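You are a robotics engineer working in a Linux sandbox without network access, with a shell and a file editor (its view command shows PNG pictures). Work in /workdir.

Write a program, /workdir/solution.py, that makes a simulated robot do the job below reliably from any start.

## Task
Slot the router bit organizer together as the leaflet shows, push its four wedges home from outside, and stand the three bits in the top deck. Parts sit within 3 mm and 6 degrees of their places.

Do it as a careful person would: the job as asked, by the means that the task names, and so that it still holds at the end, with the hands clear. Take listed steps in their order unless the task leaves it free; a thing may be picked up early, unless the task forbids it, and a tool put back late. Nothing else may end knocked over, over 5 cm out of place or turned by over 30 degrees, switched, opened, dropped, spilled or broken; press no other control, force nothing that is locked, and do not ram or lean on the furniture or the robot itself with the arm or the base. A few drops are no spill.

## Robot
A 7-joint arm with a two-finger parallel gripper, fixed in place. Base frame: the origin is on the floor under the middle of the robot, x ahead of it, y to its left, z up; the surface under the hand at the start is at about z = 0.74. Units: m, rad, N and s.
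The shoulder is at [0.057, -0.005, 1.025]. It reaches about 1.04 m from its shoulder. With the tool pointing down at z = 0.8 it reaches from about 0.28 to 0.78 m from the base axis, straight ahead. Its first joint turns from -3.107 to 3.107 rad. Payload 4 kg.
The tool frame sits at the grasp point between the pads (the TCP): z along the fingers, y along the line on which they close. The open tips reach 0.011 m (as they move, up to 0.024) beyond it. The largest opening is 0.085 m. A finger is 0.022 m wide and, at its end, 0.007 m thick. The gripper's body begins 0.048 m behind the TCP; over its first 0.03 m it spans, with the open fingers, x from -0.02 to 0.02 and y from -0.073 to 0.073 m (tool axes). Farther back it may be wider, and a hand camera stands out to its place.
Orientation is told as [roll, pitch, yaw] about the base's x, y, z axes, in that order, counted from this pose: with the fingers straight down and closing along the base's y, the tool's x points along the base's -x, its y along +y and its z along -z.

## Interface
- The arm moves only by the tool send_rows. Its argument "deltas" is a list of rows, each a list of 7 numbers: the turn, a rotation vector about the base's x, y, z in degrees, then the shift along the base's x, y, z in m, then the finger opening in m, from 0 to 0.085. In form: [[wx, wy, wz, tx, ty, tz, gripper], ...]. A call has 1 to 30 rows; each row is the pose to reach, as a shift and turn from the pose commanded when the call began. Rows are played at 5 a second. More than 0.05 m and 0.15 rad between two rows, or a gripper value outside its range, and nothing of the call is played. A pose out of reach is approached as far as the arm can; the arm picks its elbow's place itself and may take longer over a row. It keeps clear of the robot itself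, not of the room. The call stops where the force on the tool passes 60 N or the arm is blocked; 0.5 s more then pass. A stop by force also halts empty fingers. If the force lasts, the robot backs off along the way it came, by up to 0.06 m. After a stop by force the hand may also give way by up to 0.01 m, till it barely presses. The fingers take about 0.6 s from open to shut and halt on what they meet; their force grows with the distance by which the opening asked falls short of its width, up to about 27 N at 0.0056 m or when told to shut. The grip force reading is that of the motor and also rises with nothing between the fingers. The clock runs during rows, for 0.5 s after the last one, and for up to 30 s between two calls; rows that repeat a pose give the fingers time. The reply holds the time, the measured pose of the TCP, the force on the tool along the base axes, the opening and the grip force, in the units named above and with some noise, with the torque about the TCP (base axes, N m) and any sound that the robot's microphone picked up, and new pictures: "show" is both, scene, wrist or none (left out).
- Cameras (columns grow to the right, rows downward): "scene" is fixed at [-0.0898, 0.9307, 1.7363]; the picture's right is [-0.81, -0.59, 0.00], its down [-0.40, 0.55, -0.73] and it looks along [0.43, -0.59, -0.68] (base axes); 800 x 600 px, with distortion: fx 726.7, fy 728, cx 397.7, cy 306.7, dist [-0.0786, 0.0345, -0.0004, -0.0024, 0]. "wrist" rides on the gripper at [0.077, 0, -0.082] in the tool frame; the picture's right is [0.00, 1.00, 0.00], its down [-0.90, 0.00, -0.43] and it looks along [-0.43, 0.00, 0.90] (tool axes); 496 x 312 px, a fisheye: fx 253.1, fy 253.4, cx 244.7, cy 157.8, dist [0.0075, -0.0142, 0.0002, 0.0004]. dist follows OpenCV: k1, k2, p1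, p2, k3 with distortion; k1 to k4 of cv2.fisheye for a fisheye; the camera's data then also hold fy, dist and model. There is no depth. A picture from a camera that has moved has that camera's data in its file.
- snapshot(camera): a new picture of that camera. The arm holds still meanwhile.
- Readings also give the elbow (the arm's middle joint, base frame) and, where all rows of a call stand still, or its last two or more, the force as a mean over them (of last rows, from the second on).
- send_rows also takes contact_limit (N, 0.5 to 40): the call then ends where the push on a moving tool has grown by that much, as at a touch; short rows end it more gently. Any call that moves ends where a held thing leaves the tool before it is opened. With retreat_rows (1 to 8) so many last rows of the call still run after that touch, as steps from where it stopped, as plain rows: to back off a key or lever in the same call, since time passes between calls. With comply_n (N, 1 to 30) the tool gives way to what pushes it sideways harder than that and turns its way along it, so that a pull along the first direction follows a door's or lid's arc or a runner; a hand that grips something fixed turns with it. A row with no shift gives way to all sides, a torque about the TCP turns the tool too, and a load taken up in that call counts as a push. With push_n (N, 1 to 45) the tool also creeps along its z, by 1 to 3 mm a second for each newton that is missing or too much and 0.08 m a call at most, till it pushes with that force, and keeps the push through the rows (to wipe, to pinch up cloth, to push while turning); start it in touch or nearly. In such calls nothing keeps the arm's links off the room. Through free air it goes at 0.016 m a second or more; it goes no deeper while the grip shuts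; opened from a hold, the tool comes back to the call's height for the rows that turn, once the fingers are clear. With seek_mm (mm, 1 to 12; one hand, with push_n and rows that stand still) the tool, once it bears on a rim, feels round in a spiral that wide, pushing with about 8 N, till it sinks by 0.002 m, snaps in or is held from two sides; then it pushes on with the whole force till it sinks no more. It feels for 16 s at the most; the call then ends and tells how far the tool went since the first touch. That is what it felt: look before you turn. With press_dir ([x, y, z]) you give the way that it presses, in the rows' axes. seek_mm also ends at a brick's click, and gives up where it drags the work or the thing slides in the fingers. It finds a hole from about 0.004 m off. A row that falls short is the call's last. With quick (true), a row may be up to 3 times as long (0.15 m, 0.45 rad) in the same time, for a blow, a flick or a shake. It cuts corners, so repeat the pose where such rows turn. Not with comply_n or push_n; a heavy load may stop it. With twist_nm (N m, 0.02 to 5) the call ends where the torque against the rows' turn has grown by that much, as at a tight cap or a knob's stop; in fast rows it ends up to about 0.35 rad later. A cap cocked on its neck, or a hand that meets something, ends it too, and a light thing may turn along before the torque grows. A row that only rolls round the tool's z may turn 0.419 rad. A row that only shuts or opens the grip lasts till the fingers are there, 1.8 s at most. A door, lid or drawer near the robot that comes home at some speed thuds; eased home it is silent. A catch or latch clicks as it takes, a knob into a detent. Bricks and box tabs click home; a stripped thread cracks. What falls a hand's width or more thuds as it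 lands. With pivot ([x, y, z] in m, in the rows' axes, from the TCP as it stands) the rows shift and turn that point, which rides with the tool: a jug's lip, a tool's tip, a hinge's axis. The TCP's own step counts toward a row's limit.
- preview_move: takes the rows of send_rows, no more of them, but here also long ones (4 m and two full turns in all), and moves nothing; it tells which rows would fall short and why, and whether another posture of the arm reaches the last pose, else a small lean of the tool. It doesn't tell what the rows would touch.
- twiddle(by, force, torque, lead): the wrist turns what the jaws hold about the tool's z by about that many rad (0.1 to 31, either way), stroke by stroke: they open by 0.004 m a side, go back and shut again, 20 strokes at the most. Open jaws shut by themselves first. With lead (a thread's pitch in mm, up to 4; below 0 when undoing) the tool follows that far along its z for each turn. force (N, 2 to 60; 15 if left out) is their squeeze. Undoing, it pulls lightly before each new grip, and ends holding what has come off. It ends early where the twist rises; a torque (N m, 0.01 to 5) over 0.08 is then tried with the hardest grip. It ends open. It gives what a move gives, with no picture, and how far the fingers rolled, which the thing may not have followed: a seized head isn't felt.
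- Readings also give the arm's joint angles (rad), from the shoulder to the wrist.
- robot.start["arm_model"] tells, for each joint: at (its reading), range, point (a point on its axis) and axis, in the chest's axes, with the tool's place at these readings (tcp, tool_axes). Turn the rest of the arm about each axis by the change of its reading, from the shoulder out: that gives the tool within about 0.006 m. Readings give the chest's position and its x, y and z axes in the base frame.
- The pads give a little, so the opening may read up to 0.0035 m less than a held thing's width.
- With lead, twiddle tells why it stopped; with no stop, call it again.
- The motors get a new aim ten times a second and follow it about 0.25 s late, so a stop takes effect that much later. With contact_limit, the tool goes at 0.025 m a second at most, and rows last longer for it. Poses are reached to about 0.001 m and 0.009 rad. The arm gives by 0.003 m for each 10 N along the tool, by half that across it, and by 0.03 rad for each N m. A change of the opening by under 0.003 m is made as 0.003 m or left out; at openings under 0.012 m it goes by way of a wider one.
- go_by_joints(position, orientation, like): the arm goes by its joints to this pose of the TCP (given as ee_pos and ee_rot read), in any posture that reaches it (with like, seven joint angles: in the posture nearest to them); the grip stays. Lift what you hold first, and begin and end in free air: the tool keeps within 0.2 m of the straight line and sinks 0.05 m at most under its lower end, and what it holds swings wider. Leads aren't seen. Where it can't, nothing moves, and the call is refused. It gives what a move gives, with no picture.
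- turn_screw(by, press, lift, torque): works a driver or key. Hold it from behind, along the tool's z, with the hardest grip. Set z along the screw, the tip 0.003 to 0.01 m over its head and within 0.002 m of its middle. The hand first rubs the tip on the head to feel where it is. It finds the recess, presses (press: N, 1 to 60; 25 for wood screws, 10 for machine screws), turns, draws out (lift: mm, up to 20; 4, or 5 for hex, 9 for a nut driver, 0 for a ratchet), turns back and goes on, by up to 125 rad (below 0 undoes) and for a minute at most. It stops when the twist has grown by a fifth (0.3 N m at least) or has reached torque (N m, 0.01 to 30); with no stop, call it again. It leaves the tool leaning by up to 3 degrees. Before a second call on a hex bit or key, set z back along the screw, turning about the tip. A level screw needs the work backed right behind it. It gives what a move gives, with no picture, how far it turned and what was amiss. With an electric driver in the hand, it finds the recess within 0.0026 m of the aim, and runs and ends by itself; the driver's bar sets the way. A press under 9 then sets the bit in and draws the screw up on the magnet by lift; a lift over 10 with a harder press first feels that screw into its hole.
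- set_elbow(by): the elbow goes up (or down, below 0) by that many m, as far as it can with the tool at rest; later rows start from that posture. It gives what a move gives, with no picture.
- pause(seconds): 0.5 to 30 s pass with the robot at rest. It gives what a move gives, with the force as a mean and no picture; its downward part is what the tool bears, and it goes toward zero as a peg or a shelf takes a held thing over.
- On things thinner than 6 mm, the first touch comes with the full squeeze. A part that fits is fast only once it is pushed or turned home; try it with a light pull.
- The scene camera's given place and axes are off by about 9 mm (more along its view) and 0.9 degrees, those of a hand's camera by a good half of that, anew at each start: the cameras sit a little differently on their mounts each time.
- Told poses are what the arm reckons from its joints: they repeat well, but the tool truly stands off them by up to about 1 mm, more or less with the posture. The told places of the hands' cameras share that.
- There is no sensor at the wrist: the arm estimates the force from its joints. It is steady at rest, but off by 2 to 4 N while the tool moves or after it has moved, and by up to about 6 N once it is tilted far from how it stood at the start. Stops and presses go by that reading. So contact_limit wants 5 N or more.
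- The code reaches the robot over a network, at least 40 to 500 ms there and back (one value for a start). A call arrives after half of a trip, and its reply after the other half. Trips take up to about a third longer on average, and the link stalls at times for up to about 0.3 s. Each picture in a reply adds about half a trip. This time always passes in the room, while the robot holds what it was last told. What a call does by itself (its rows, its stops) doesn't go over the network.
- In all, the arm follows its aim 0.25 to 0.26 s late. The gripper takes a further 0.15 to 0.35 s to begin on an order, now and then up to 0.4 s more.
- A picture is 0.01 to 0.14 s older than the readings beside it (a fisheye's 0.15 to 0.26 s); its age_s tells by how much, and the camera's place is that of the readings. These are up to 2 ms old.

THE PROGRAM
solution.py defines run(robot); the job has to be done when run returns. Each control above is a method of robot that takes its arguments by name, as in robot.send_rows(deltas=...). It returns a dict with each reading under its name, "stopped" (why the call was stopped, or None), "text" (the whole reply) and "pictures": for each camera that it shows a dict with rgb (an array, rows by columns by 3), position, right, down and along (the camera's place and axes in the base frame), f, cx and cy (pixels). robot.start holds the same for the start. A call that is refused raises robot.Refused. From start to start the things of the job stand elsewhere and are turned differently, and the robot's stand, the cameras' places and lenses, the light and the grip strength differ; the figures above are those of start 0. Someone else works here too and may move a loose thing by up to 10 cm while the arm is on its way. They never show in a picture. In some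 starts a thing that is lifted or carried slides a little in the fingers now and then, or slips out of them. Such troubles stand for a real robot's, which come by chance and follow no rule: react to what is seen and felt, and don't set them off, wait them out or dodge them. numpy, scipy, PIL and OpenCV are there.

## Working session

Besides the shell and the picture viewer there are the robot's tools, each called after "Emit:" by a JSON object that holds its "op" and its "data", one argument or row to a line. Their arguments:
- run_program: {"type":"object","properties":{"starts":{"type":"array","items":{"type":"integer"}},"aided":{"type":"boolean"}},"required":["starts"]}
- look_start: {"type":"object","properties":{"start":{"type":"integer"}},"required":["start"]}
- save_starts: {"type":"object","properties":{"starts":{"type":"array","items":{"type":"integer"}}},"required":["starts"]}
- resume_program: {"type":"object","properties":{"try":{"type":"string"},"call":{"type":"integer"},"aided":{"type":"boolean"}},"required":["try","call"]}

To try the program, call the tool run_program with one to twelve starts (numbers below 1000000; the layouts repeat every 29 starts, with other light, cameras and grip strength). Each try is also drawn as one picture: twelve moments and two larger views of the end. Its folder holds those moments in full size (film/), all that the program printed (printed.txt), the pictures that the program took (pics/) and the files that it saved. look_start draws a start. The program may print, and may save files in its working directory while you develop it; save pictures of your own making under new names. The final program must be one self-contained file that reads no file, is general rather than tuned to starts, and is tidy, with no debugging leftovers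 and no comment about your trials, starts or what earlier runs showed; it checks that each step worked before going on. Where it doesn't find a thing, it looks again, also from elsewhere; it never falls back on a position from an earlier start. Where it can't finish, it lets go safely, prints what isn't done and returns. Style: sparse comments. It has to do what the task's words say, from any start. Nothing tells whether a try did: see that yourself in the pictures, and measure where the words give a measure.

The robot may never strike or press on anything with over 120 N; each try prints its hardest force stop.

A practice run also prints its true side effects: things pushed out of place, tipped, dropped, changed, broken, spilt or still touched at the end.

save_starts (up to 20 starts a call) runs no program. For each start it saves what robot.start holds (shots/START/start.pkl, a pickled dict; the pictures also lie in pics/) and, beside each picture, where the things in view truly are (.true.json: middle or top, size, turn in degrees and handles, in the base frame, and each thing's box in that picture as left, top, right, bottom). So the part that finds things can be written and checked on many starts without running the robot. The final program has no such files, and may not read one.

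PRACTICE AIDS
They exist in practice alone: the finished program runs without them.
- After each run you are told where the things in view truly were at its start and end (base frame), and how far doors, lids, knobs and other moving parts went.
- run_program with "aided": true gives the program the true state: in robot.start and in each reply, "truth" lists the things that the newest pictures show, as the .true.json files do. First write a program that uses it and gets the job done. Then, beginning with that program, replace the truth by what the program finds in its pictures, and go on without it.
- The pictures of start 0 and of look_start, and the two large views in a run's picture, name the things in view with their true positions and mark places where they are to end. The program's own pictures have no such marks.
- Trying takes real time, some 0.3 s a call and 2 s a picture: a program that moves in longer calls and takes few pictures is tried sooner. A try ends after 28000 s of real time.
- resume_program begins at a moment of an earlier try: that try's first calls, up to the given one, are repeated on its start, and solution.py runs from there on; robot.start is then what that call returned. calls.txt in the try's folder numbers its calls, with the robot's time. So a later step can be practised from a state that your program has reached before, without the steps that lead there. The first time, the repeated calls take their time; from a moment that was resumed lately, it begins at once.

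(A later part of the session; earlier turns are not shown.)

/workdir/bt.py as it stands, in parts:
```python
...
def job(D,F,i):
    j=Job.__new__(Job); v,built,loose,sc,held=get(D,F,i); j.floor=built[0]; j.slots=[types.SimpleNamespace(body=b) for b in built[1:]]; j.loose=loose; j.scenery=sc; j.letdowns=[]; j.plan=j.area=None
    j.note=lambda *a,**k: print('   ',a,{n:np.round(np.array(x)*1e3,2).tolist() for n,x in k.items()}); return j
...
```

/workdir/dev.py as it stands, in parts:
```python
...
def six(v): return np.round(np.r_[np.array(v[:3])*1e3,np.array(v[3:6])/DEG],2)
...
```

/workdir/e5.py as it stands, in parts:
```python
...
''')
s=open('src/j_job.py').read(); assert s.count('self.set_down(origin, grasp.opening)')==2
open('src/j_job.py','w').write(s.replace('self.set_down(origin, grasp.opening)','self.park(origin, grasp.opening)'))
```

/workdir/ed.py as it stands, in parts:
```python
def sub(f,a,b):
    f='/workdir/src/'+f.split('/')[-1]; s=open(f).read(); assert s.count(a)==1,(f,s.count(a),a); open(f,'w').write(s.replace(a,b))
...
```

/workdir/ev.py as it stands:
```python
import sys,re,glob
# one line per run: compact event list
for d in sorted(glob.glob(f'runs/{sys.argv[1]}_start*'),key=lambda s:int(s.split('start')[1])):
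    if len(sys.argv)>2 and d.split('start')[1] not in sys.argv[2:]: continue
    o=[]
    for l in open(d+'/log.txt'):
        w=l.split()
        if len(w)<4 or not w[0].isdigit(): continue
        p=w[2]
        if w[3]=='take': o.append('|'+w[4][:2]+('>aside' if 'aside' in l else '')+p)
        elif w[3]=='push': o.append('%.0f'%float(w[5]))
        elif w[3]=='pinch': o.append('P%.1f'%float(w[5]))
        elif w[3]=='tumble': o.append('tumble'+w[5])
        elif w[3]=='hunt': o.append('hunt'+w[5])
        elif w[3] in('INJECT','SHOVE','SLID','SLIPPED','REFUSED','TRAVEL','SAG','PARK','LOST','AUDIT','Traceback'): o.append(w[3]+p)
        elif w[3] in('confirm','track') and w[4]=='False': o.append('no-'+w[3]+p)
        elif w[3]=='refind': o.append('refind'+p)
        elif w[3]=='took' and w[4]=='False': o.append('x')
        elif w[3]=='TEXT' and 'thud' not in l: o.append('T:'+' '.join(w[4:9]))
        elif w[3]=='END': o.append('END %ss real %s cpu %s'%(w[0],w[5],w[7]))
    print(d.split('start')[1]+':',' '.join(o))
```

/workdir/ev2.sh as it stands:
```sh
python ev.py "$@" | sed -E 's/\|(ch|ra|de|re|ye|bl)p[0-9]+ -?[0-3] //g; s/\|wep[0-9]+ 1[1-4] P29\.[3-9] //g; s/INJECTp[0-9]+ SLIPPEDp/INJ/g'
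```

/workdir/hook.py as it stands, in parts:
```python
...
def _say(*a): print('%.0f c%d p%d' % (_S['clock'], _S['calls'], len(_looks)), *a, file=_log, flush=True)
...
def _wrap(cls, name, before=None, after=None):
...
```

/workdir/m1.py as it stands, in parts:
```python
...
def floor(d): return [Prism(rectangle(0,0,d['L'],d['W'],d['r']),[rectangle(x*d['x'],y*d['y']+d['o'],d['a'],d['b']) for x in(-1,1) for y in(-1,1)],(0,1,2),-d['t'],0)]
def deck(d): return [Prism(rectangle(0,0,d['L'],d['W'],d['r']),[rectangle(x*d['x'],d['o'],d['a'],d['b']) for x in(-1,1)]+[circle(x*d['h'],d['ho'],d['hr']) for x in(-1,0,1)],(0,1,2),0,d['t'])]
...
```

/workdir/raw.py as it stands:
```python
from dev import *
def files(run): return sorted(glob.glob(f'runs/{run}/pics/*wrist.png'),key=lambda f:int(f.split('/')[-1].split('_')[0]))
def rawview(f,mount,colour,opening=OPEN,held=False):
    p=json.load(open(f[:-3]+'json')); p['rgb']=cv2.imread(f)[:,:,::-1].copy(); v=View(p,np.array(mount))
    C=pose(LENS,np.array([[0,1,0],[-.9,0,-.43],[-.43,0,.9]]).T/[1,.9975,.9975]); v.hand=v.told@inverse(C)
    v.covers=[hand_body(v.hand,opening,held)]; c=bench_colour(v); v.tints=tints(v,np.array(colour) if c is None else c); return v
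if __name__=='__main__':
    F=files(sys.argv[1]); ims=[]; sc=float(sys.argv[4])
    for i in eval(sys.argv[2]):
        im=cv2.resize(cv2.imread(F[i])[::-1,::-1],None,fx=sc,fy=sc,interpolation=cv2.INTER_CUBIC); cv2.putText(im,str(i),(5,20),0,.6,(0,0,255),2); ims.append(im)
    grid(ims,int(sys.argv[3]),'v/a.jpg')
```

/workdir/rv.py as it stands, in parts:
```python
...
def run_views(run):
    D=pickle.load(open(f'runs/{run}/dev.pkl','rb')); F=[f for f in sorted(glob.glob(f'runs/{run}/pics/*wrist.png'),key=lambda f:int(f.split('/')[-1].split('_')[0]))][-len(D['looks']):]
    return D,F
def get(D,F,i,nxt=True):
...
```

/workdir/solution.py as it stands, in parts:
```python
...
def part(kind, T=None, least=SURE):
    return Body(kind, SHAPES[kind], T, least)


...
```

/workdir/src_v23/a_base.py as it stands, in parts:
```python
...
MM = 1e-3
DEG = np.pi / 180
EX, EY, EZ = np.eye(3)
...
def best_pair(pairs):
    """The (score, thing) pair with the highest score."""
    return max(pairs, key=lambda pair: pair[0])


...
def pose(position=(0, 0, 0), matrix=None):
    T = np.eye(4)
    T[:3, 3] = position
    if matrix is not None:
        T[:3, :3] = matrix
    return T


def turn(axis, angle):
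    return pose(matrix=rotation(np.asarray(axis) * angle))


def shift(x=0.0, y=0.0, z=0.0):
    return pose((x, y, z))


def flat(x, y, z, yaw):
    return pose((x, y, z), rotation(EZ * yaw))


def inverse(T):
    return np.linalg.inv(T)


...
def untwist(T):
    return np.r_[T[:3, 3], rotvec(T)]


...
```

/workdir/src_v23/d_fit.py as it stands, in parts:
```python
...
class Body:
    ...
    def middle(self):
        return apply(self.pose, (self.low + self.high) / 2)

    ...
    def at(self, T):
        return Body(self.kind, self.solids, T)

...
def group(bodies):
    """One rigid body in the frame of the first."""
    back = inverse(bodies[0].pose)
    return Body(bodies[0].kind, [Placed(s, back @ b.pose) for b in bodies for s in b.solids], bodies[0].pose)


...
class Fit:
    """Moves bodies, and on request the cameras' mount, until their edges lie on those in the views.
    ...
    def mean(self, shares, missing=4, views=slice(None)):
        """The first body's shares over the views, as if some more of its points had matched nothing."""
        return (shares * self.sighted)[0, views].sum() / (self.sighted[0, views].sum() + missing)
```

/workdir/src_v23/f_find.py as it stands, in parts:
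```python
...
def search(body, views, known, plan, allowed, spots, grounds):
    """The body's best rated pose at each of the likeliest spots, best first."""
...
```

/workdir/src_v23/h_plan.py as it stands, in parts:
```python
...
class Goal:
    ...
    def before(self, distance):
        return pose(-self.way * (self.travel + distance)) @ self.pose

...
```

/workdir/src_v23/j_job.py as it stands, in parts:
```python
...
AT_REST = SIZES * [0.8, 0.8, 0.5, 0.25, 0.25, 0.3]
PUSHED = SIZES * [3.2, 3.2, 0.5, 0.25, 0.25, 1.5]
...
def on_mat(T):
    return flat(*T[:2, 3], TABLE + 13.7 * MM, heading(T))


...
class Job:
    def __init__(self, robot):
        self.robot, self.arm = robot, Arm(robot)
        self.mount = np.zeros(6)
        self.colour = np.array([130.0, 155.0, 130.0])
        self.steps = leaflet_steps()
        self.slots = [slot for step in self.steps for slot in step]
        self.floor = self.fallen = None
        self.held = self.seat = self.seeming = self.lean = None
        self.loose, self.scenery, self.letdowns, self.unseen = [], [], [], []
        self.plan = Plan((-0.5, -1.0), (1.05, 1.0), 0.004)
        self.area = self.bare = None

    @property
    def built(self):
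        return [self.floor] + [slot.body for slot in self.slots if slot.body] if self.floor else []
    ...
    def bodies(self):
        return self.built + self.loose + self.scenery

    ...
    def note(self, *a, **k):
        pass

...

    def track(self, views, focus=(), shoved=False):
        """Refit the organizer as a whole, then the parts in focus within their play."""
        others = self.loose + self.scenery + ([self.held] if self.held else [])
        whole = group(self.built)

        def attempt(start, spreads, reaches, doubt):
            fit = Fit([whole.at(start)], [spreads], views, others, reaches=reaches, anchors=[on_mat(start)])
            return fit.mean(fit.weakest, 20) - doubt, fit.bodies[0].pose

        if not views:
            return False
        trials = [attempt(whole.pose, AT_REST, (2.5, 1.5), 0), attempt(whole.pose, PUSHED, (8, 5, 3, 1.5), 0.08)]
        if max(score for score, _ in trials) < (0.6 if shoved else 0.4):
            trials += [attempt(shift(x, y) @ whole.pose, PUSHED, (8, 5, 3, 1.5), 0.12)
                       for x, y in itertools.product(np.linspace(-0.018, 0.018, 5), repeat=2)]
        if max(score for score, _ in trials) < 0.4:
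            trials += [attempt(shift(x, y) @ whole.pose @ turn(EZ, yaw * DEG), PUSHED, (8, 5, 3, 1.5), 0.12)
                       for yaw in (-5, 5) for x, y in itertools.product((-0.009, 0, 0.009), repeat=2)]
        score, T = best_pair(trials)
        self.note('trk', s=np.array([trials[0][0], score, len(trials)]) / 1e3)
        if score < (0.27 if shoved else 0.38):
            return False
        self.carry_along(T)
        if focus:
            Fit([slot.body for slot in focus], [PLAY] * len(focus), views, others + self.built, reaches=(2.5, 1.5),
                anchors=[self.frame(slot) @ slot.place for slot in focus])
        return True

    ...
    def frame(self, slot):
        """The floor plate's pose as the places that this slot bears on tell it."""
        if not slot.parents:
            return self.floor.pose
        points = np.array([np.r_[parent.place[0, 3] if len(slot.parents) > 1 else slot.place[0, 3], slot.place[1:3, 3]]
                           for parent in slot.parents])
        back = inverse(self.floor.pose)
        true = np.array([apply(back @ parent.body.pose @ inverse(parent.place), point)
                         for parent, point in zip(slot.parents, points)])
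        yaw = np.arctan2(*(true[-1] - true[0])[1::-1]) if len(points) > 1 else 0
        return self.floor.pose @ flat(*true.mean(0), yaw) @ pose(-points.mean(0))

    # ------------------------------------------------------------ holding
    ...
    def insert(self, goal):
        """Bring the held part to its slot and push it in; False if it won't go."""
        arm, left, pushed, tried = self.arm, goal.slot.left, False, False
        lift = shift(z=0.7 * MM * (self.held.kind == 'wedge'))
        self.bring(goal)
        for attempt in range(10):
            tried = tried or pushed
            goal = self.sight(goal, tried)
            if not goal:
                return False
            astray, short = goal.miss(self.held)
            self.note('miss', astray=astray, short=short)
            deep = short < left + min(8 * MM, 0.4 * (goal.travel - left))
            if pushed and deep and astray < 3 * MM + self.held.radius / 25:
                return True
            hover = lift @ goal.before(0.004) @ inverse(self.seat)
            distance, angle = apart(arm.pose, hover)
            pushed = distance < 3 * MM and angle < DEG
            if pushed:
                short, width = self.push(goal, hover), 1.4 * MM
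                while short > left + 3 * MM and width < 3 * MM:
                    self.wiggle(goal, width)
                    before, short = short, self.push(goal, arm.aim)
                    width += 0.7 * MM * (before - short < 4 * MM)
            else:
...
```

```bash
cd /workdir && python - <<'E'
from ed import sub
f='src/j_job.py'
sub(f,'''        self.area = self.bare = None

''','''        self.area = self.bare = None
        self.racking = 0.0

''')
sub(f,'''    def track(self, views, focus=(), shoved=False):
        """Refit the organizer as a whole, then the parts in focus within their play."""
        others = self.loose + self.scenery + ([self.held] if self.held else [])
        whole = group(self.built)

        def attempt(start, spreads, reaches, doubt):
            fit = Fit([whole.at(start)], [spreads], views, others, reaches=reaches, anchors=[on_mat(start)])
            return fit.mean(fit.weakest, 20) - doubt, fit.bodies[0].pose

        if not views:
            return False
        trials = [attempt(whole.pose, AT_REST, (2.5, 1.5), 0), attempt(whole.pose, PUSHED, (8, 5, 3, 1.5), 0.08)]
        if max(score for score, _ in trials) < (0.6 if shoved else 0.4):
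            trials += [attempt(shift(x, y) @ whole.pose, PUSHED, (8, 5, 3, 1.5), 0.12)
                       for x, y in itertools.product(np.linspace(-0.018, 0.018, 5), repeat=2)]
        if max(score for score, _ in trials) < 0.4:
            trials += [attempt(shift(x, y) @ whole.pose @ turn(EZ, yaw * DEG), PUSHED, (8, 5, 3, 1.5), 0.12)
                       for yaw in (-5, 5) for x, y in itertools.product((-0.009, 0, 0.009), repeat=2)]
        score, T = best_pair(trials)
        self.note('trk', s=np.array([trials[0][0], score, len(trials)]) / 1e3)
''','''    def organizer(self, racking):
        """All that is built as one body, with the cheeks leaning by that angle in their mortises."""
        along, level = self.floor.pose[:3, 0], self.floor.pose[2, 3]
        return group([body.at(body.pose @ turn(EY, racking) if body.kind == 'cheek' else
                              pose(along * racking * (body.middle[2] - level)) @ body.pose) for body in self.built])

    def track(self, views, focus=(), shoved=False):
        """Refit the organizer as a whole, then the parts in focus within their play."""
        others = self.loose + self.scenery + ([self.held] if self.held else [])
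        organizer, last = functools.cache(self.organizer), self.floor.pose

        def attempt(start, doubt=0.12, racking=0.0, spreads=PUSHED, reaches=(8, 5, 3, 1.5)):
            whole = organizer(racking).at(start)
            fit = Fit([whole], [spreads], views, others, reaches=reaches, anchors=[on_mat(start)])
            return fit.mean(fit.weakest, 20) - doubt, (whole.pose, racking)

        if not views:
            return False
        trials = [attempt(last, 0, spreads=AT_REST, reaches=(2.5, 1.5)), attempt(last, 0.08)]
        if best_pair(trials)[0] < 0.6 and shoved and self.held.kind == 'wedge':
            trials += [attempt(last @ shift(x * MM), racking=angle * DEG)
                       for x, angle in itertools.product(range(-12, 13, 6), range(-4, 5, 2))]
        if best_pair(trials)[0] < (0.6 if shoved else 0.4):
            trials += [attempt(shift(x * MM, y * MM) @ last) for x, y in itertools.product(range(-18, 19, 9), repeat=2)]
        if best_pair(trials)[0] < 0.4:
            trials += [attempt(shift(x * MM, y * MM) @ last @ turn(EZ, yaw * DEG))
                       for yaw in (-5, 5) for x, y in itertools.product((-9, 0, 9), repeat=2)]
        score, (T, self.racking) = best_pair(trials)
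        self.note('trk', s=np.array([trials[0][0], score, len(trials), self.racking / DEG]) / 1e3)
''')
sub(f,'''        return self.floor.pose @ flat(*true.mean(0), yaw) @ pose(-points.mean(0))
''','''        true[:, 0] += self.racking * slot.place[2, 3]
        return self.floor.pose @ flat(*true.mean(0), yaw) @ pose(-points.mean(0))
''')
sub(f,'''        """Bring the held part to its slot and push it in; False if it won't go."""
        arm, left, pushed, tried = self.arm, goal.slot.left, False, False
        lift = shift(z=0.7 * MM * (self.held.kind == 'wedge'))
''','''        """Bring the held part to its slot and push it in; False if it won't go.

        A wedge that has caught on its post is offered lower; one that hangs too low is felt on the deck.
        """
        arm, left, pushed, tried = self.arm, goal.slot.left, False, False
''')
sub(f,'''            hover = lift @ goal.before(0.004) @ inverse(self.seat)
''','''            lower = shift(z=-2 * MM * (tried and self.held.kind == 'wedge'))
            hover = lower @ goal.before(0.004) @ inverse(self.seat)
''')
E
head -20 src/a_base.py; grep -n "def best_pair" -A4 src/*.py; python --version; cat src/h_plan.py | sed -n 1,140p
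```

```text
import itertools

import cv2
import numpy as np
from scipy import ndimage
from scipy.spatial import cKDTree
from scipy.spatial.transform import Rotation

MM = 1e-3
DEG = np.pi / 180
EX, EY, EZ = np.eye(3)
CORNERS = np.array(list(itertools.product((0, 1), repeat=3)))


def best_pair(pairs):
    """The (score, thing) pair with the highest score."""
    return max(pairs, key=lambda pair: pair[0])


# ---------------------------------------------------------------- poses
src/a_base.py:15:def best_pair(pairs):
src/a_base.py-16-    """The (score, thing) pair with the highest score."""
src/a_base.py-17-    return max(pairs, key=lambda pair: pair[0])
src/a_base.py-18-
src/a_base.py-19-
Python 3.13.15


# ---------------------------------------------------------------- planning grasps and ways

def either_way(centres, axis, width, cost, depth=8):
    return [(centre, axis * sign, width, depth, cost) for centre in centres for sign in (1, -1)]


# Pad centre, closing axis, width, how far the tips may pass the centre (mm), and a cost.
GRIPS = {
    'cheek': either_way([(0, 8, 58)], EX, 12, 0, 12) + either_way([(0, -22, 26), (0, 40, 56)], EX, 12, 2, 12)
    + either_way([(0, 31.5, 56)], EY, 60, 1) + either_way([(0, 31, 84), (0, -28.4, 52)], EY, 26, 2)
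    + either_way([(0, y, 35) for y in (9, 55)], EZ, 70, 2)
    + either_way([(0, y, -4) for y in (-32, 32)], EY, 24, 4),
    'rail': [((-28, 0, 22), EY, 12, 12, 0), ((28, 0, 22), -EY, 12, 12, 0)]
    + either_way([(x, 0, 22) for x in (-48, 0, 48)], EY, 12, 1.2, 12)
    + either_way([(x, 0, 20) for x in (-90, 90)], EY, 12, 5, 12)
    + either_way([(x, 0, z) for x in (-90.75, 90.75) for z in (3, -2.5, -5.5)], EX, 18.5, 5)
    + either_way([(x, 0, 17.5) for x in (-40, 0, 40)], EZ, 35, 1)
    + either_way([(x, 0, 17.5) for x in (-93, -58, -20, 20, 58, 93)], EZ, 35, 4),
    'deck': either_way([(0, 0, 6)], EY, 46, 0) + either_way([(x, 0, 6) for x in (-21, 21)], EY, 46, 0.6)
    + either_way([(x, 0, 6) for x in (-50, 50)], EY, 46, 3) + either_way([(x, 0, 6) for x in (-92, 92)], EY, 46, 6)
    + either_way([(x, y, 6) for x in (-94, -21, 21, 94) for y in (-10, 10)], EZ, 12, 4)
    + either_way([(x, 0, 6) for x in (-92.75, 92.75)], EX, 22.5, 6),
    'wedge': either_way([(17.5, 0, 10)], EY, 12, 0) + either_way([(x, 0, 10) for x in (13, 21)], EY, 12, 0.8)
    + either_way([(13, 0, z) for z in (8, 11, 14)], EX, 18, 2, 3.5) + either_way([(13, 0, 10)], EZ, 20, 2)
    + either_way([(x, 0, 4.5) for x in (-18, -8, 2)], EY, 12, 5) + either_way([(0, 0, 4)], EX, 43.2, 5),
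}
# How a part may be laid down between two grips; a wedge settles on its head's end from a slant.
LAYINGS = {'cheek': [turn(EY, QUARTER), turn(EY, -QUARTER)], 'rail': ON_SIDES,
           'wedge': [*ON_SIDES, turn(EY, QUARTER), turn(EY, 108 * DEG)]}
# A deck on edge can't be turned flat in one grip, so it's let go at a slant from which it tips over.
STANDINGS = {'deck': [UPRIGHT, *(turn(EX, angle * DEG) for angle in (-115, -65, 65, 115))]}
BACK = 0.05


def grips_of(body):
    """A bit is taken by its head, unless it stands on it; if it lies, so that a leaning pad's corner meets the head."""
    if body.kind not in BITS:
        return GRIPS[body.kind]
    width = dict(zip(BITS, (25, 19, 16)))[body.kind]
    if abs(body.pose[2, 2]) < 0.7:
        grips, length = [], body.high[2] / MM
        places = (28, width, 0), (14, 8, 2), (3, 8, 4)
        for roll, (height, across, cost) in itertools.product(range(-32, 33, 8), places):
            grips += either_way([(0, 0, height)], rotation(EZ * roll * DEG) @ EX, across, cost + abs(roll) / 8)
        return grips + either_way([(0, 0, length / 2)], EZ, length, 5)
    height, width = (35, width) if body.pose[2, 2] > 0 else (12, 8)
    return [((0, 0, height), rotation(EZ * a * DEG) @ EX, width, 8, 0) for a in range(0, 360, 15)]


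def backed(T, distance):
    return T @ shift(z=-distance)


def box_gap(points, boxes, far):
    gap = far
    for low, high in boxes:
        near = points[(points[:, 2] > low[2] - gap) & (points[:, 2] < high[2] + gap)]
        if len(near):
            gap = min(gap, np.sqrt((np.maximum(np.maximum(low - near, near - high), 0) ** 2).sum(1).min()))
    return gap


class Room:
    """The bench and the bodies on it, as obstacles."""

    def __init__(self, bodies):
        self.clouds = [body.cloud for body in bodies]
        self.bounds = np.array([(cloud.min(0), cloud.max(0)) for cloud in self.clouds]).reshape(-1, 2, 3)

    def gap(self, T, boxes, far):
        """Clearance, up to far, of boxes in the frame T."""
        corners = apply(T, boxes[:, CORNERS, [0, 1, 2]])
        low, high = corners.min(1)[:, None] - far, corners.max(1)[:, None] + far
        near = ((low < self.bounds[:, 1]) & (high > self.bounds[:, 0])).all(-1)
        gap = min(far, corners[..., 2].min() - TABLE)
        for k in np.nonzero(near.any(0))[0]:
            if gap > 0:
                gap = box_gap(apply(inverse(T), self.clouds[k]), boxes[near[:, k]], gap)
        return gap

    def hand_gap(self, poses, opening, gap=3 * MM):
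        boxes = gripper(opening)
        for T in poses:
            gap = self.gap(T, boxes, gap) if gap > 0 else gap
        return gap


class Goal:
    """Where a part is to end, and the straight way by which it gets there."""

    def __init__(self, T, way=-EZ, travel=0.0, seat=None, slot=None):
        self.pose, self.way, self.travel, self.seat, self.slot = T, way, travel, seat, slot

    def before(self, distance):
        return pose(-self.way * (self.travel + distance)) @ self.pose

    def miss(self, body):
        """How far a body is off the way to this goal, and how far short of it."""
        short = (apply(self.pose, (body.low + body.high) / 2) - body.middle) @ self.way
        return moved(self.before(short - self.travel), body.pose, body), short


class Grasp:
    """`seat` is the hand's pose in the part's frame."""

    def __init__(self, seat, width, opening, release, goal, cost):
        self.seat, self.width, self.opening, self.release = seat, width, opening, release
        self.goal, self.cost = goal, cost


def lean_cost(rise):
    return (np.arccos(np.clip(-rise, -1, 1)) / (25 * DEG)) ** 2


def candidates(body, goals, grips):
    """Grasps that come from above both where the body is and at a goal, cheapest first."""
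    found = []
    R = body.pose[:3, :3]
    own = apply(inverse(body.pose), body.cloud)
    lowest = (own @ R[2]).min()
    grounds = [(own @ g.pose[2, :3]).min() if g.seat is None else g.seat for g in goals]
    for centre, y, width, depth, cost in grips:
        if abs(R[2] @ y) > 0.7:
            continue
        centre, width, depth = np.array(centre) * MM, width * MM, depth * MM
        sides = [own[(own - centre) @ out > width / 2 - 2 * MM] - centre for out in (y, -y)]
        axis = np.eye(3)[np.abs(y).argmin()]
        square = min((s * e for e in (axis, np.cross(y, axis)) for s in (1, -1)), key=lambda e: e @ R[2])
        for lean in np.arange(-60, 61, 7.5):
            z = rotation(y * lean * DEG) @ square
            x = np.cross(y, z)
            faces = [(side[np.abs(side @ x) < 11 * MM] @ z).min(initial=1) for side in sides]

            def room(up, ground):
                corner = 11 * MM * abs(x @ up) + max(2.5 * MM, 1.2 * MM + (width / 2 + 0.011) * abs(y @ up))
                return min(depth, (centre @ up - ground - corner) / max(-z @ up, 0.1))

            for goal, ground in zip(goals, grounds):
```

```bash
cd /workdir && python - <<'E'
from ed import sub
sub('src/a_base.py','import itertools\n','import functools\nimport itertools\n')
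E
cat > inject2.py <<'E'
_J = dict(n=0)
def _skew(j, x, r, body, grasp):
    if r and body.kind == 'wedge' and grasp.goal.slot:
        d = [4.5, -2.0, 4.5, -3.0, 0, 0, 0, 0, 0, 0][(_J['n'] + int(j.robot.start['pictures']['scene']['rgb'].sum()) % 2) % 4 if _J['n'] < 4 else 5]; _J['n'] += 1
        j.seat = inverse(j.arm.pose) @ shift(z=-d * MM) @ j.arm.pose @ j.seat
        _say('  SKEW', d)
_wrap(Job, 'take', after=_skew)
E
python build.py hook.py inject2.py && python -c "import ast;ast.parse(open('solution.py').read())" && rm -f log.txt && cat > w176b.py <<'E'
from bt import *
import raw
D,F=run_views('045_start176'); l=D['looks'][60]; G=raw.files('044_start176')
j=job(D,F,59); j.held=part('wedge'); S=np.array(l['held'][1])
for i,shoved in ((59,0),(60,0),(61,1),(65,0),(66,0),(67,1)):
    v=raw.rawview(G[i],l['mount'],l['colour'],.0116,True); j.held.pose=v.hand@S; t=time.time()
    print(i,j.track([v],(),shoved),j.floor.pose[:3,3]*1e3,round(time.time()-t,1))
for run,p in (('034_start138',61),('034_start139',113),('024_start92',143),('034_start130',90),('039_start143',61),('042_start164',61),('034_start133',61),('033_start126',106),('042_start165',69),('045_start176',85),('043_start172',107),('042_start156',84)):
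    D,F=run_views(run); j=job(D,F,p-2); v,_,_,_,held=get(D,F,p-1,False); j.held=held[0]; T=j.floor.pose
    print(run,j.track([v],(),True),six(untwist(inverse(T)@j.floor.pose)))
E
python w176b.py
```

```text
    ('trk',) {'s': [0.76, 0.76, 2.0, 0.0]}
59 True [459.7221 159.7038 753.8749] 0.0
    ('trk',) {'s': [0.73, 0.73, 2.0, 0.0]}
60 True [460.0577 159.6748 753.9641] 0.0
    ('trk',) {'s': [0.24, 0.5, 52.0, 4.0]}
61 True [460.0107 151.709  754.5767] 1.4
    ('trk',) {'s': [0.5, 0.68, 2.0, 0.0]}
65 True [460.1882 150.8847 753.8598] 0.0
    ('trk',) {'s': [0.7, 0.7, 2.0, 0.0]}
66 True [460.1835 150.9925 753.5756] 0.0
    ('trk',) {'s': [0.24, 0.44, 52.0, 2.0]}
67 True [459.981  140.2602 754.0978] 1.4
    ('trk',) {'s': [0.28, 0.53, 52.0, -2.0]}
034_start138 True [-0.55 -0.43  0.06 -0.05 -0.31  0.21]
    ('trk',) {'s': [0.3, 0.48, 52.0, 2.0]}
034_start139 True [0.73 0.12 0.03 0.08 0.02 0.01]
    ('trk',) {'s': [0.31, 0.59, 52.0, -2.0]}
024_start92 True [-1.03 -0.08  0.   -0.03 -0.22  0.11]
    ('trk',) {'s': [0.31, 0.56, 52.0, -4.0]}
034_start130 True [ 0.52  0.29  0.77  0.07  0.16 -0.22]
    ('trk',) {'s': [0.31, 0.46, 52.0, -4.0]}
039_start143 True [ 0.11 -0.57  0.46 -0.26  0.01 -0.19]
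    ('trk',) {'s': [0.31, 0.52, 52.0, 2.0]}
042_start164 True [-0.44  0.17  0.04  0.11 -0.22  0.1 ]
    ('trk',) {'s': [0.32, 0.48, 52.0, 2.0]}
034_start133 True [ 0.59 -0.58  0.62 -0.17  0.29  0.03]
    ('trk',) {'s': [0.27, 0.52, 52.0, -4.0]}
033_start126 True [ 1.11 -0.28  0.3  -0.13  0.28 -0.21]
    ('trk',) {'s': [0.34, 0.56, 52.0, -4.0]}
042_start165 True [ 0.58 -0.44  0.63 -0.32  0.32  0.02]
    ('trk',) {'s': [0.34, 0.6, 52.0, -4.0]}
045_start176 True [ 1.41  0.23  0.24  0.01  0.03 -0.02]
    ('trk',) {'s': [0.31, 0.56, 52.0, -4.0]}
043_start172 True [ 1.01  0.02  0.32  0.1   0.11 -0.09]
    ('trk',) {'s': [0.32, 0.47, 52.0, -4.0]}
042_start156 True [ 0.64 -0.52  0.01  0.01  0.03  0.36]
```

Emit:
{"op": "run_program", "data": {
  "starts": [186,187,188,189,190,191],
  "aided": true
}}

```text
start 186: the program ran to its end; ended at 642 s after 350 calls; force stops 0; side effects: none; picture: runs/046_start186/film.png
truly, at the start (base frame, m): organizer floor middle [0.535, 0.133, 0.748], turned -8.0 degrees; stepped cheek middle [0.491, 0.295, 0.798], turned -90.0 degrees; stepped cheek middle [0.491, 0.355, 0.798], turned -90.0 degrees; notched rail middle [0.417, 0.521, 0.758], turned 168.0 degrees; drilled deck middle [0.539, -0.424, 0.746], turned 104.0 degrees; locking wedge middle [0.339, -0.157, 0.75], turned -66.0 degrees; locking wedge middle [0.474, -0.043, 0.752], turned -171.0 degrees; drilled deck middle [0.411, -0.323, 0.746], turned -95.0 degrees; locking wedge middle [0.47, -0.137, 0.75], turned 78.0 degrees; locking wedge middle [0.506, -0.252, 0.75], turned -33.0 degrees; red router bit middle [0.515, -0.145, 0.762], turned -109.0 degrees; yellow router bit middle [0.571, -0.211, 0.765], turned -148.0 degrees; blue router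 bit middle [0.64, -0.114, 0.766], turned 161.0 degrees; leaflet middle [0.817, 0.098, 0.873], turned -87.0 degrees
truly, at the end (base frame, m): organizer floor middle [0.535, 0.131, 0.748], turned -9.0 degrees; stepped cheek middle [0.46, 0.139, 0.798], turned -9.0 degrees; stepped cheek middle [0.608, 0.117, 0.798], turned -9.0 degrees; notched rail middle [0.527, 0.079, 0.772], turned 171.0 degrees; drilled deck middle [0.53, 0.103, 0.796], turned 171.0 degrees; locking wedge middle [0.462, 0.173, 0.846], turned 172.0 degrees; locking wedge middle [0.453, 0.115, 0.812], turned 171.0 degrees; drilled deck middle [0.54, 0.162, 0.83], turned -9.0 degrees; locking wedge middle [0.616, 0.151, 0.846], turned -9.0 degrees; locking wedge middle [0.607, 0.092, 0.812], turned -9.0 degrees; red router bit middle [0.499, 0.168, 0.83], turned -73.0 degrees; yellow router bit middle [0.54, 0.162, 0.833], turned -112.0 degrees; blue router bit middle [0.582, 0.156, 0.834], turned -178.0 degrees; leaflet middle [0.817, 0.098, 0.873], turned -87.0 degrees
The organizer is built and the bits stand in it.

start 187: the program ran to its end; ended at 722 s after 375 calls; force stops 0; side effects: none; picture: runs/046_start187/film.png
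truly, at the start (base frame, m): organizer floor middle [0.496, 0.107, 0.748], turned 9.0 degrees; stepped cheek middle [0.442, 0.295, 0.798], turned -90.0 degrees; stepped cheek middle [0.442, 0.355, 0.798], turned -90.0 degrees; notched rail middle [0.544, 0.54, 0.758], turned -162.0 degrees; drilled deck middle [0.31, -0.101, 0.746], turned -77.0 degrees; locking wedge middle [0.477, -0.04, 0.752], turned -76.0 degrees; locking wedge middle [0.664, -0.29, 0.75], turned 111.0 degrees; drilled deck middle [0.365, -0.4, 0.746], turned 28.0 degrees; locking wedge middle [0.67, -0.339, 0.75], turned 177.0 degrees; locking wedge middle [0.549, -0.114, 0.751], turned 38.0 degrees; red router bit middle [0.321, -0.289, 0.762], turned 111.0 degrees; yellow router bit middle [0.51, -0.241, 0.765], turned -152.0 degrees; blue router bit middle [0.564, -0.064, 0.766], turned 54.0 degrees
truly, at the end (base frame, m): organizer floor middle [0.489, 0.104, 0.748], turned 10.0 degrees; stepped cheek middle [0.416, 0.088, 0.798], turned 10.0 degrees; stepped cheek middle [0.564, 0.115, 0.798], turned 10.0 degrees; notched rail middle [0.499, 0.053, 0.772], turned 10.0 degrees; drilled deck middle [0.484, 0.135, 0.83], turned 10.0 degrees; locking wedge middle [0.571, 0.091, 0.812], turned 10.0 degrees; locking wedge middle [0.408, 0.122, 0.846], turned -169.0 degrees; drilled deck middle [0.494, 0.077, 0.796], turned 10.0 degrees; locking wedge middle [0.417, 0.063, 0.812], turned -170.0 degrees; locking wedge middle [0.56, 0.149, 0.846], turned 10.0 degrees; red router bit middle [0.443, 0.129, 0.83], turned -178.0 degrees; yellow router bit middle [0.485, 0.135, 0.833], turned -111.0 degrees; blue router bit middle [0.526, 0.143, 0.834], turned 79.0 degrees; leaflet middle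 [0.759, 0.03, 0.873], turned -87.0 degrees
The organizer is built and the bits stand in it.

start 188: the program ran to its end; ended at 756 s after 407 calls; force stops 0; side effects: none; picture: runs/046_start188/film.png
truly, at the start (base frame, m): organizer floor middle [0.285, 0.464, 0.748], turned 169.0 degrees; stepped cheek middle [0.174, 0.591, 0.798], turned -45.0 degrees; stepped cheek middle [0.132, 0.634, 0.798], turned -45.0 degrees; notched rail middle [-0.01, 0.658, 0.758], turned 39.0 degrees; drilled deck middle [0.5, 0.078, 0.746], turned 137.0 degrees; locking wedge middle [0.75, 0.202, 0.75], turned -71.0 degrees; locking wedge middle [0.441, 0.341, 0.752], turned 139.0 degrees; drilled deck middle [0.561, 0.199, 0.746], turned -35.0 degrees; locking wedge middle [0.478, 0.389, 0.752], turned 163.0 degrees; locking wedge middle [0.667, 0.208, 0.75], turned -152.0 degrees; red router bit middle [0.77, 0.277, 0.762], turned -136.0 degrees; yellow router bit middle [0.394, 0.271, 0.767], turned -91.0 degrees; blue router bit middle [0.384, 0.327, 0.768], turned 111.0 degrees
truly, at the end (base frame, m): organizer floor middle [0.278, 0.464, 0.748], turned 167.0 degrees; stepped cheek middle [0.204, 0.477, 0.798], turned -13.0 degrees; stepped cheek middle [0.35, 0.445, 0.798], turned -13.0 degrees; notched rail middle [0.266, 0.413, 0.772], turned -13.0 degrees; drilled deck middle [0.285, 0.495, 0.83], turned 168.0 degrees; locking wedge middle [0.36, 0.479, 0.846], turned -12.0 degrees; locking wedge middle [0.209, 0.511, 0.846], turned 167.0 degrees; drilled deck middle [0.272, 0.437, 0.796], turned -13.0 degrees; locking wedge middle [0.195, 0.454, 0.812], turned 167.0 degrees; locking wedge middle [0.348, 0.42, 0.812], turned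 -13.0 degrees; red router bit middle [0.244, 0.504, 0.83], turned -119.0 degrees; yellow router bit middle [0.285, 0.496, 0.833], turned -74.0 degrees; blue router bit middle [0.327, 0.486, 0.834], turned 124.0 degrees; leaflet middle [0.61, 0.611, 0.873], turned -49.0 degrees
The organizer is built and the bits stand in it.

start 189: the program ran to its end; ended at 1117 s after 528 calls; force stops 0; side effects: none; picture: runs/046_start189/film.png
truly, at the start (base frame, m): organizer floor middle [0.365, 0.411, 0.748], turned 164.0 degrees; stepped cheek middle [0.21, 0.485, 0.798], turned -45.0 degrees; stepped cheek middle [0.167, 0.528, 0.798], turned -45.0 degrees; notched rail middle [0.064, 0.691, 0.758], turned -136.0 degrees; drilled deck middle [0.483, 0.016, 0.746], turned -51.0 degrees; locking wedge middle [0.79, 0.064, 0.75], turned 179.0 degrees; locking wedge middle [0.571, 0.318, 0.75], turned -5.0 degrees; drilled deck middle [0.622, 0.114, 0.746], turned -62.0 degrees; locking wedge middle [0.249, 0.246, 0.75], turned 76.0 degrees; locking wedge middle [0.313, 0.222, 0.751], turned 20.0 degrees; red router bit middle [0.768, 0.24, 0.762], turned -71.0 degrees; yellow router bit middle [0.483, 0.237, 0.767], turned 180.0 degrees; blue router bit middle [0.546, 0.159, 0.751], turned 127.0 degrees; leaflet middle [0.625, 0.535, 0.873], turned -37.0 degrees
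truly, at the end (base frame, m): organizer floor middle [0.365, 0.41, 0.748], turned 162.0 degrees; stepped cheek middle [0.293, 0.429, 0.798], turned -18.0 degrees; stepped cheek middle [0.436, 0.384, 0.798], turned -18.0 degrees; notched rail middle [0.35, 0.36, 0.772], turned 162.0 degrees; drilled deck middle [0.375, 0.44, 0.83], turned -18.0 degrees; locking wedge middle [0.283, 0.407, 0.812], turned 162.0 degrees; locking wedge middle [0.432, 0.36, 0.812], turned -17.0 degrees; drilled deck middle [0.357, 0.383, 0.796], turned -18.0 degrees; locking wedge middle [0.301, 0.463, 0.846], turned 162.0 degrees; locking wedge middle [0.449, 0.416, 0.846], turned -18.0 degrees; red router bit middle [0.335, 0.452, 0.83], turned -74.0 degrees; yellow router bit middle [0.375, 0.44, 0.833], turned -154.0 degrees; blue router bit middle [0.415, 0.427, 0.834], turned -103.0 degrees; leaflet middle [0.626, 0.536, 0.873], turned -37.0 degrees
The organizer is built and the bits stand in it.

start 190: the program ran to its end; ended at 819 s after 368 calls; force stops 0; side effects: none; picture: runs/046_start190/film.png
truly, at the start (base frame, m): organizer floor middle [0.421, -0.009, 0.748], turned -113.0 degrees; stepped cheek middle [0.441, 0.195, 0.798], turned -90.0 degrees; stepped cheek middle [0.441, 0.255, 0.798], turned -90.0 degrees; notched rail middle [0.44, 0.339, 0.758], turned -13.0 degrees; drilled deck middle [0.303, -0.353, 0.746], turned 97.0 degrees; locking wedge middle [0.568, -0.052, 0.75], turned 94.0 degrees; locking wedge middle [0.529, -0.228, 0.75], turned 21.0 degrees; drilled deck middle [0.422, -0.388, 0.746], turned -90.0 degrees; locking wedge middle [0.506, -0.341, 0.75], turned 76.0 degrees; locking wedge middle [0.579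, -0.474, 0.75], turned -58.0 degrees; red router bit middle [0.417, -0.183, 0.764], turned -178.0 degrees; yellow router bit middle [0.74, -0.335, 0.765], turned 157.0 degrees; blue router bit middle [0.471, -0.183, 0.768], turned 144.0 degrees
truly, at the end (base frame, m): organizer floor middle [0.424, 0.0, 0.748], turned -114.0 degrees; stepped cheek middle [0.39, -0.067, 0.798], turned -114.0 degrees; stepped cheek middle [0.452, 0.07, 0.798], turned -114.0 degrees; notched rail middle [0.376, 0.021, 0.772], turned -114.0 degrees; drilled deck middle [0.453, -0.013, 0.83], turned 66.0 degrees; locking wedge middle [0.367, -0.061, 0.812], turned -114.0 degrees; locking wedge middle [0.431, 0.083, 0.812], turned 66.0 degrees; drilled deck middle [0.399, 0.011, 0.796], turned -114.0 degrees; locking wedge middle [0.485, 0.058, 0.846], turned 67.0 degrees; locking wedge middle [0.421, -0.084, 0.846], turned -114.0 degrees; red router bit middle [0.47, 0.025, 0.83], turned -142.0 degrees; yellow router bit middle [0.453, -0.013, 0.833], turned 148.0 degrees; blue router bit middle [0.436, -0.052, 0.834], turned 164.0 degrees; leaflet middle [0.759, -0.023, 0.873], turned -76.0 degrees
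The organizer is built and the bits stand in it.

start 191: the program ran to its end; ended at 724 s after 407 calls; force stops 0; side effects: none; picture: runs/046_start191/film.png
truly, at the start (base frame, m): organizer floor middle [0.343, 0.507, 0.748], turned -47.0 degrees; stepped cheek middle [0.21, 0.627, 0.798], turned -45.0 degrees; stepped cheek middle [0.167, 0.669, 0.798], turned -45.0 degrees; notched rail middle [0.002, 0.722, 0.758], turned -72.0 degrees; drilled deck middle [0.535, 0.105, 0.746], turned -50.0 degrees; locking wedge middle [0.431, 0.576, 0.75], turned -37.0 degrees; locking wedge middle [0.42, 0.36, 0.752], turned 104.0 degrees; drilled deck middle [0.551, 0.208, 0.746], turned -43.0 degrees; locking wedge middle [0.566, 0.292, 0.75], turned 6.0 degrees; locking wedge middle [0.767, 0.421, 0.75], turned 134.0 degrees; red router bit middle [0.761, 0.176, 0.762], turned 27.0 degrees; yellow router bit middle [0.808, 0.364, 0.765], turned 38.0 degrees; blue router bit middle [0.677, 0.277, 0.766], turned 65.0 degrees
truly, at the end (base frame, m): organizer floor middle [0.349, 0.502, 0.748], turned -46.0 degrees; stepped cheek middle [0.295, 0.554, 0.798], turned -46.0 degrees; stepped cheek middle [0.398, 0.446, 0.798], turned -46.0 degrees; notched rail middle [0.311, 0.466, 0.772], turned -46.0 degrees; drilled deck middle [0.372, 0.524, 0.83], turned -46.0 degrees; locking wedge middle [0.425, 0.468, 0.846], turned -47.0 degrees; locking wedge middle [0.275, 0.54, 0.812], turned 134.0 degrees; drilled deck middle [0.329, 0.483, 0.796], turned -46.0 degrees; locking wedge middle [0.383, 0.427, 0.812], turned -46.0 degrees; locking wedge middle [0.318, 0.58, 0.846], turned 133.0 degrees; red router bit middle [0.343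, 0.555, 0.83], turned 100.0 degrees; yellow router bit middle [0.372, 0.525, 0.833], turned 98.0 degrees; blue router bit middle [0.401, 0.495, 0.834], turned 93.0 degrees
The organizer is built and the bits stand in it.
```

```bash
cd /workdir && cat > sk.py <<'E'
import sys,glob,re
for f in sorted(glob.glob(f'runs/{sys.argv[1]}_*/log.txt')):
    print('==',f); on=False; s=''
    for l in open(f):
        if ' take ' in l:
            if s: print(s)
            on='wedge' in l.split('->')[0]; s=l.split()[2]+' ' if on else ''
        if not on: continue
        for pat,fmt in ((r'SKEW (\S+)','skew %s'),(r'SAG sag (\S+)','SAG %s'),(r'push short (\S+)','push %s'),(r'miss astray \S+ short (\S+)','m%s'),(r'pinch opening (\S+)','P%s'),(r'(PARK|SLIPPED|STOP|refind|track False|aside)','%s')):
            m=re.search(pat,l)
            if m: s+=fmt%m[1]+' '
        m=re.search(r'trk s \[(.*?)\]',l)
        if m and float(m[1].split()[2])>2: s+='t('+','.join(m[1].split())+') '
    print(s)
E
python sk.py 046; sh ev2.sh 046
```

```text
== runs/046_start186/log.txt
p55 skew -2.0 m38.86 STOP m31.68 push 11.45 m11.15 P29.7 
p63 skew 4.5 m38.05 m30.01 push 12.34 m12.84 P29.7 
p71 skew -3.0 m37.9 STOP SAG 3.14 m29.83 push 12.46 m12.67 P29.7 
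p79 skew 4.5 m37.54 m30.0 push 12.35 t(0.49,0.66,27.,-4.) m18.8 STOP P29.7 

== runs/046_start187/log.txt
p56 skew -2.0 m38.31 m30.04 STOP push 18.78 push 12.0 t(0.3,0.41,52.,0.) m15.17 P29.7 
p64 skew 4.5 m37.52 m30.66 push 13.58 t(0.22,0.54,52.,-4.) m25.56 m26.17 m29.73 push 12.72 t(0.54,0.62,27.,-4.) m15.92 P29.7 
p75 skew -3.0 m37.92 SAG 2.06 m30.6 push 11.43 m12.62 P29.7 
p83 
p85 skew 4.5 m37.93 m29.89 push 12.51 t(0.32,0.6,27.,-4.) m24.77 m23.69 m30.01 push 12.4 m12.38 P29.7 

== runs/046_start188/log.txt
p61 skew -2.0 m38.94 m30.13 push 11.8 t(0.59,0.59,52.,0.) m12.39 P29.6 
p69 
p72 refind 
p76 skew 4.5 m39.64 m30.17 push 13.65 t(0.31,0.59,52.,-4.) m24.81 m27.96 push 12.41 t(0.33,0.52,52.,-4.) m14.84 P29.6 
p86 skew -3.0 m37.28 m29.86 push 13.06 t(0.37,0.61,27.,4.) m17.71 P29.6 
p94 aside STOP SLIPPED refind 
p101 skew 4.5 m40.25 m31.3 push 11.9 t(0.39,0.55,52.,-2.) m14.67 P29.6 

== runs/046_start189/log.txt
p72 skew 4.5 m38.22 m30.12 push 13.62 t(0.3,0.59,52.,-4.) m24.93 m26.54 m30.36 push 12.07 t(0.31,0.5,52.,-4.) m14.22 P29.6 
p83 skew -2.0 m37.41 m31.05 STOP push 18.43 push 11.65 t(0.34,0.64,27.,0.) m15.8 P29.6 
p91 skew 4.5 m38.58 m29.98 push 13.89 t(0.41,0.6,52.,4.) m24.56 m25.56 m30.15 push 12.39 t(0.4,0.6,27.,4.) m15.89 P29.6 
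p102 skew -3.0 m37.68 m30.74 push 12.64 t(0.33,0.51,52.,-4.) m16.61 P29.6 

== runs/046_start190/log.txt
p54 skew -2.0 m38.23 m30.67 push 13.36 m13.7 P29.6 
p62 skew 4.5 m37.87 m29.72 push 13.16 t(0.27,0.42,52.,-2.) m26.26 t(0.35,0.59,52.,0.) m26.56 m30.6 push 11.99 t(0.35,0.48,52.,-2.) m14.97 m26.82 m30.17 push 12.1 t(0.38,0.51,52.,-4.) m15.75 P29.6 
p76 skew -3.0 m37.65 SAG 2.55 m31.52 push 12.12 m12.06 P29.6 
p84 aside 
p85 aside 
p86 aside refind 
p90 skew 4.5 m38.31 m30.78 push 11.69 t(0.59,0.66,27.,-2.) m15.16 P29.6 

== runs/046_start191/log.txt
p59 skew 4.5 m38.5 m29.68 push 14.26 t(0.21,0.54,52.,4.) m25.09 m27.49 push 11.98 t(0.27,0.46,52.,2.) m14.85 t(0.44,0.57,52.,0.) m27.07 m29.46 push 12.27 t(0.34,0.5,52.,2.) m15.68 m27.6 push 12.04 t(0.33,0.46,52.,2.) m15.08 P29.6 
p74 skew -2.0 m38.87 m29.92 push 12.27 m12.75 P29.6 
p82 aside 
p87 skew 4.5 m38.87 m29.43 push 12.18 t(0.26,0.57,52.,-4.) m17.8 P29.6 
p95 aside 
p100 skew -3.0 m37.95 SAG 2.71 m31.03 push 12.32 t(0.57,0.57,52.,0.) m12.55 P29.6 

186: |chp18 13 13 2 |rap27 SLIDp33 -4 |wep71 SAGp76 12 P29.7 AUDITp114 END 642s real 753 cpu 73
187: |chp9 11 2 |wep56 19 12 P29.7 |wep64 14 13 P29.7 |wep75 SAGp80 11 P29.7 |wep83 x |wep85 13 12 P29.7 AUDITp123 END 722s real 825 cpu 82
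188: |dep45 SLIPPEDp49 hunt0.79 refindp52 |wep69 no-confirmp72 no-confirmp72 x |wep72 no-confirmp73 refindp76 x |wep76 14 12 P29.6 |we>asidep94 SLIPPEDp98 refindp101 AUDITp136 END 756s real 872 cpu 107
189: |chp9 13 2 |chp18 SLIPPEDp22 hunt0.68 refindp25 |ch>asidep25 |ch>asidep30 |chp35 SLIDp41 0 SLIDp43 |wep72 14 12 P29.6 |wep83 18 12 P29.6 |wep91 14 12 P29.6 |bl>asidep128 no-confirmp129 refindp132 x |bl>asidep132 |bl>asidep137 SLIPPEDp141 refindp144 |blp144 SLIPPEDp148 refindp151 |bl>asidep151 AUDITp165 END 1117s real 1148 cpu 150
190: |wep62 13 12 12 P29.6 |wep76 SAGp81 12 P29.6 |we>asidep84 x |we>asidep85 x |we>asidep86 x refindp90 AUDITp125 END 819s real 880 cpu 116
191: |chp9 SLIDp14 2 |dep36 no-confirmp38 no-confirmp38 hunt0.8 refindp41 x |wep59 14 12 12 12 P29.6 |we>asidep82 |we>asidep95 |wep100 SAGp105 12 P29.6 |yep126 4 4 1 AUDITp135 END 724s real 841 cpu 108
```

```bash
cd /workdir && grep -E " p(6[2-9]|70) " runs/046_start191/log.txt | grep -E "miss|push|track" | cut -c1-170; grep -E " p(8[4-9]|90) " runs/046_start190/log.txt | cut -c1-170; python rv.py 046_start190 "[83,84,85,86,87,88,89,90,91]" 3 1
```

```text
301 c166 p64   track True [ 0.09 -1.32  0.21  0.16  0.05 -0.  ] [-0.05  0.01 -0.04  0.01  0.09  0.2 ]
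301 c166 p64    miss astray 20.21 short 38.5 F 0
303 c168 p65   track True [-0.47  0.08 -0.01 -0.02  0.19 -0.06] [ 0.01 -0.01  0.   -0.01  0.05  0.02]
303 c168 p65    miss astray 0.64 short 29.68 F 0
306 c169 p65    push short 14.26 off [-14.26  -0.89  -0.24] rot [ 0.06 -0.33  0.03] F [-0.6  3.3  2.6]
306 c170 p66   track True [ 7.28  0.71  0.95 -0.01 -0.27  1.29] [ 0.02  0.03  0.04 -0.02  0.03 -0.21]
306 c170 p66    miss astray 1.2 short 25.09 F 0
308 c172 p67   track True [ 0.37 -0.28 -0.91  0.2   0.2   0.08] [-0.01  0.06  0.02 -0.06  0.14 -0.15]
308 c172 p67    miss astray 2.08 short 27.49 F 0
311 c173 p67    push short 11.98 off [-11.98   0.54  -2.81] rot [ 0.36 -0.1  -0.14] F [-0.4  1.1  0.7]
311 c174 p68   track True [ 1.01  0.06  0.55 -0.3   0.33 -0.18] [ 0.02 -0.02 -0.01 -0.02  0.08 -0.15]
311 c174 p68    miss astray 4.06 short 14.85 F 0
314 c176 p69   track True [-1.1  -0.24 -0.9   0.06 -0.39  0.07] [-0.02 -0.03 -0.04 -0.04  0.1  -0.15]
314 c176 p69    miss astray 0.9 short 27.07 F 0
317 c178 p70   track True [-0.29 -0.01  0.44  0.02  0.07  0.06] [-0.04 -0.03  0.02 -0.04  0.08 -0.1 ]
317 c178 p70    miss astray 3.14 short 29.46 F 0
319 c179 p70    push short 12.27 off [-12.27   0.01  -3.21] rot [ 0.03 -0.1   0.03] F [-0.2  0.5 -1.3]
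534 c242 p84    trk s [0.74 0.74 2.   0.  ] F 0
534 c242 p84   track True [ 0.05  0.46  0.2  -0.05 -0.22  0.03] [-0.1  -0.03 -0.02  0.01 -0.01  0.08]
550 c248 p84    pinch opening 29.6 F [ 0.  -1.   1.3]
554 c250 p84    adopt top wedge of the left cheek astray 0.44 short -0.4 F [-2.8 -0.1  0.6]
554 c250 p84 FILL 16 ['top wedge of the right cheek']
554 c250 p84  take wedge [ 580. -474.  745.] cost 28.3 lean 11 open 30/24 seat [23.8  0.  -5.2] -> aside
576 c254 p84   jump [-0.92  0.54  0.02  1.22 -0.17  1.28  0.01]
579 c256 p85    conf s [ 0.46  0.5   0.75 10.  ] F 0
579 c256 p85   confirm True [-0.05  2.32 -5.84  8.86 14.64  1.53] z 738.8
579 c256 p85  took False opening 85.2
579 c256 p85 FILL 17 ['top wedge of the right cheek']
579 c256 p85  take wedge [ 578. -475.  752.] cost 26.3 lean 18 open 30/24 seat [27.5  0.  -3.1] -> aside
586 c258 p86    conf s [0.4  0.47 0.73 0.  ] F 0
586 c258 p86   confirm True [-0.81  1.06  0.57  6.4  -0.59  2.45] z 737.6
586 c258 p86  took False opening 85.2
586 c258 p86 FILL 18 ['top wedge of the right cheek']
586 c258 p86  take wedge [ 578. -474.  751.] cost 26.3 lean 24 open 30/24 seat [27.5  0.  -3.1] -> aside
595 c260 p87    conf s [0.44 0.52 0.75 9.  ] F 0
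595 c260 p87   confirm True [ -4.49   0.9    5.91  -7.17 -10.46   6.2 ] z 733.6
595 c260 p87  took False opening 85.2
595 c260 p87 FILL 19 ['top wedge of the right cheek']
616 c266 p90    trk s [0.85 0.85 2.   0.  ] F 0
616 c266 p90   track True [ 0.6  -1.   -0.08  0.07 -0.12 -0.15]
616 c266 p90   refind wedge True [ 579. -473.  750.] [-0.01  0.    1.  ]
616 c266 p90 FILL 20 ['top wedge of the right cheek']
616 c266 p90  take wedge [ 579. -473.  750.] cost 1.7 lean 7 open 30/24 seat [15.1  0.  28.2] -> top wedge of the right cheek
```

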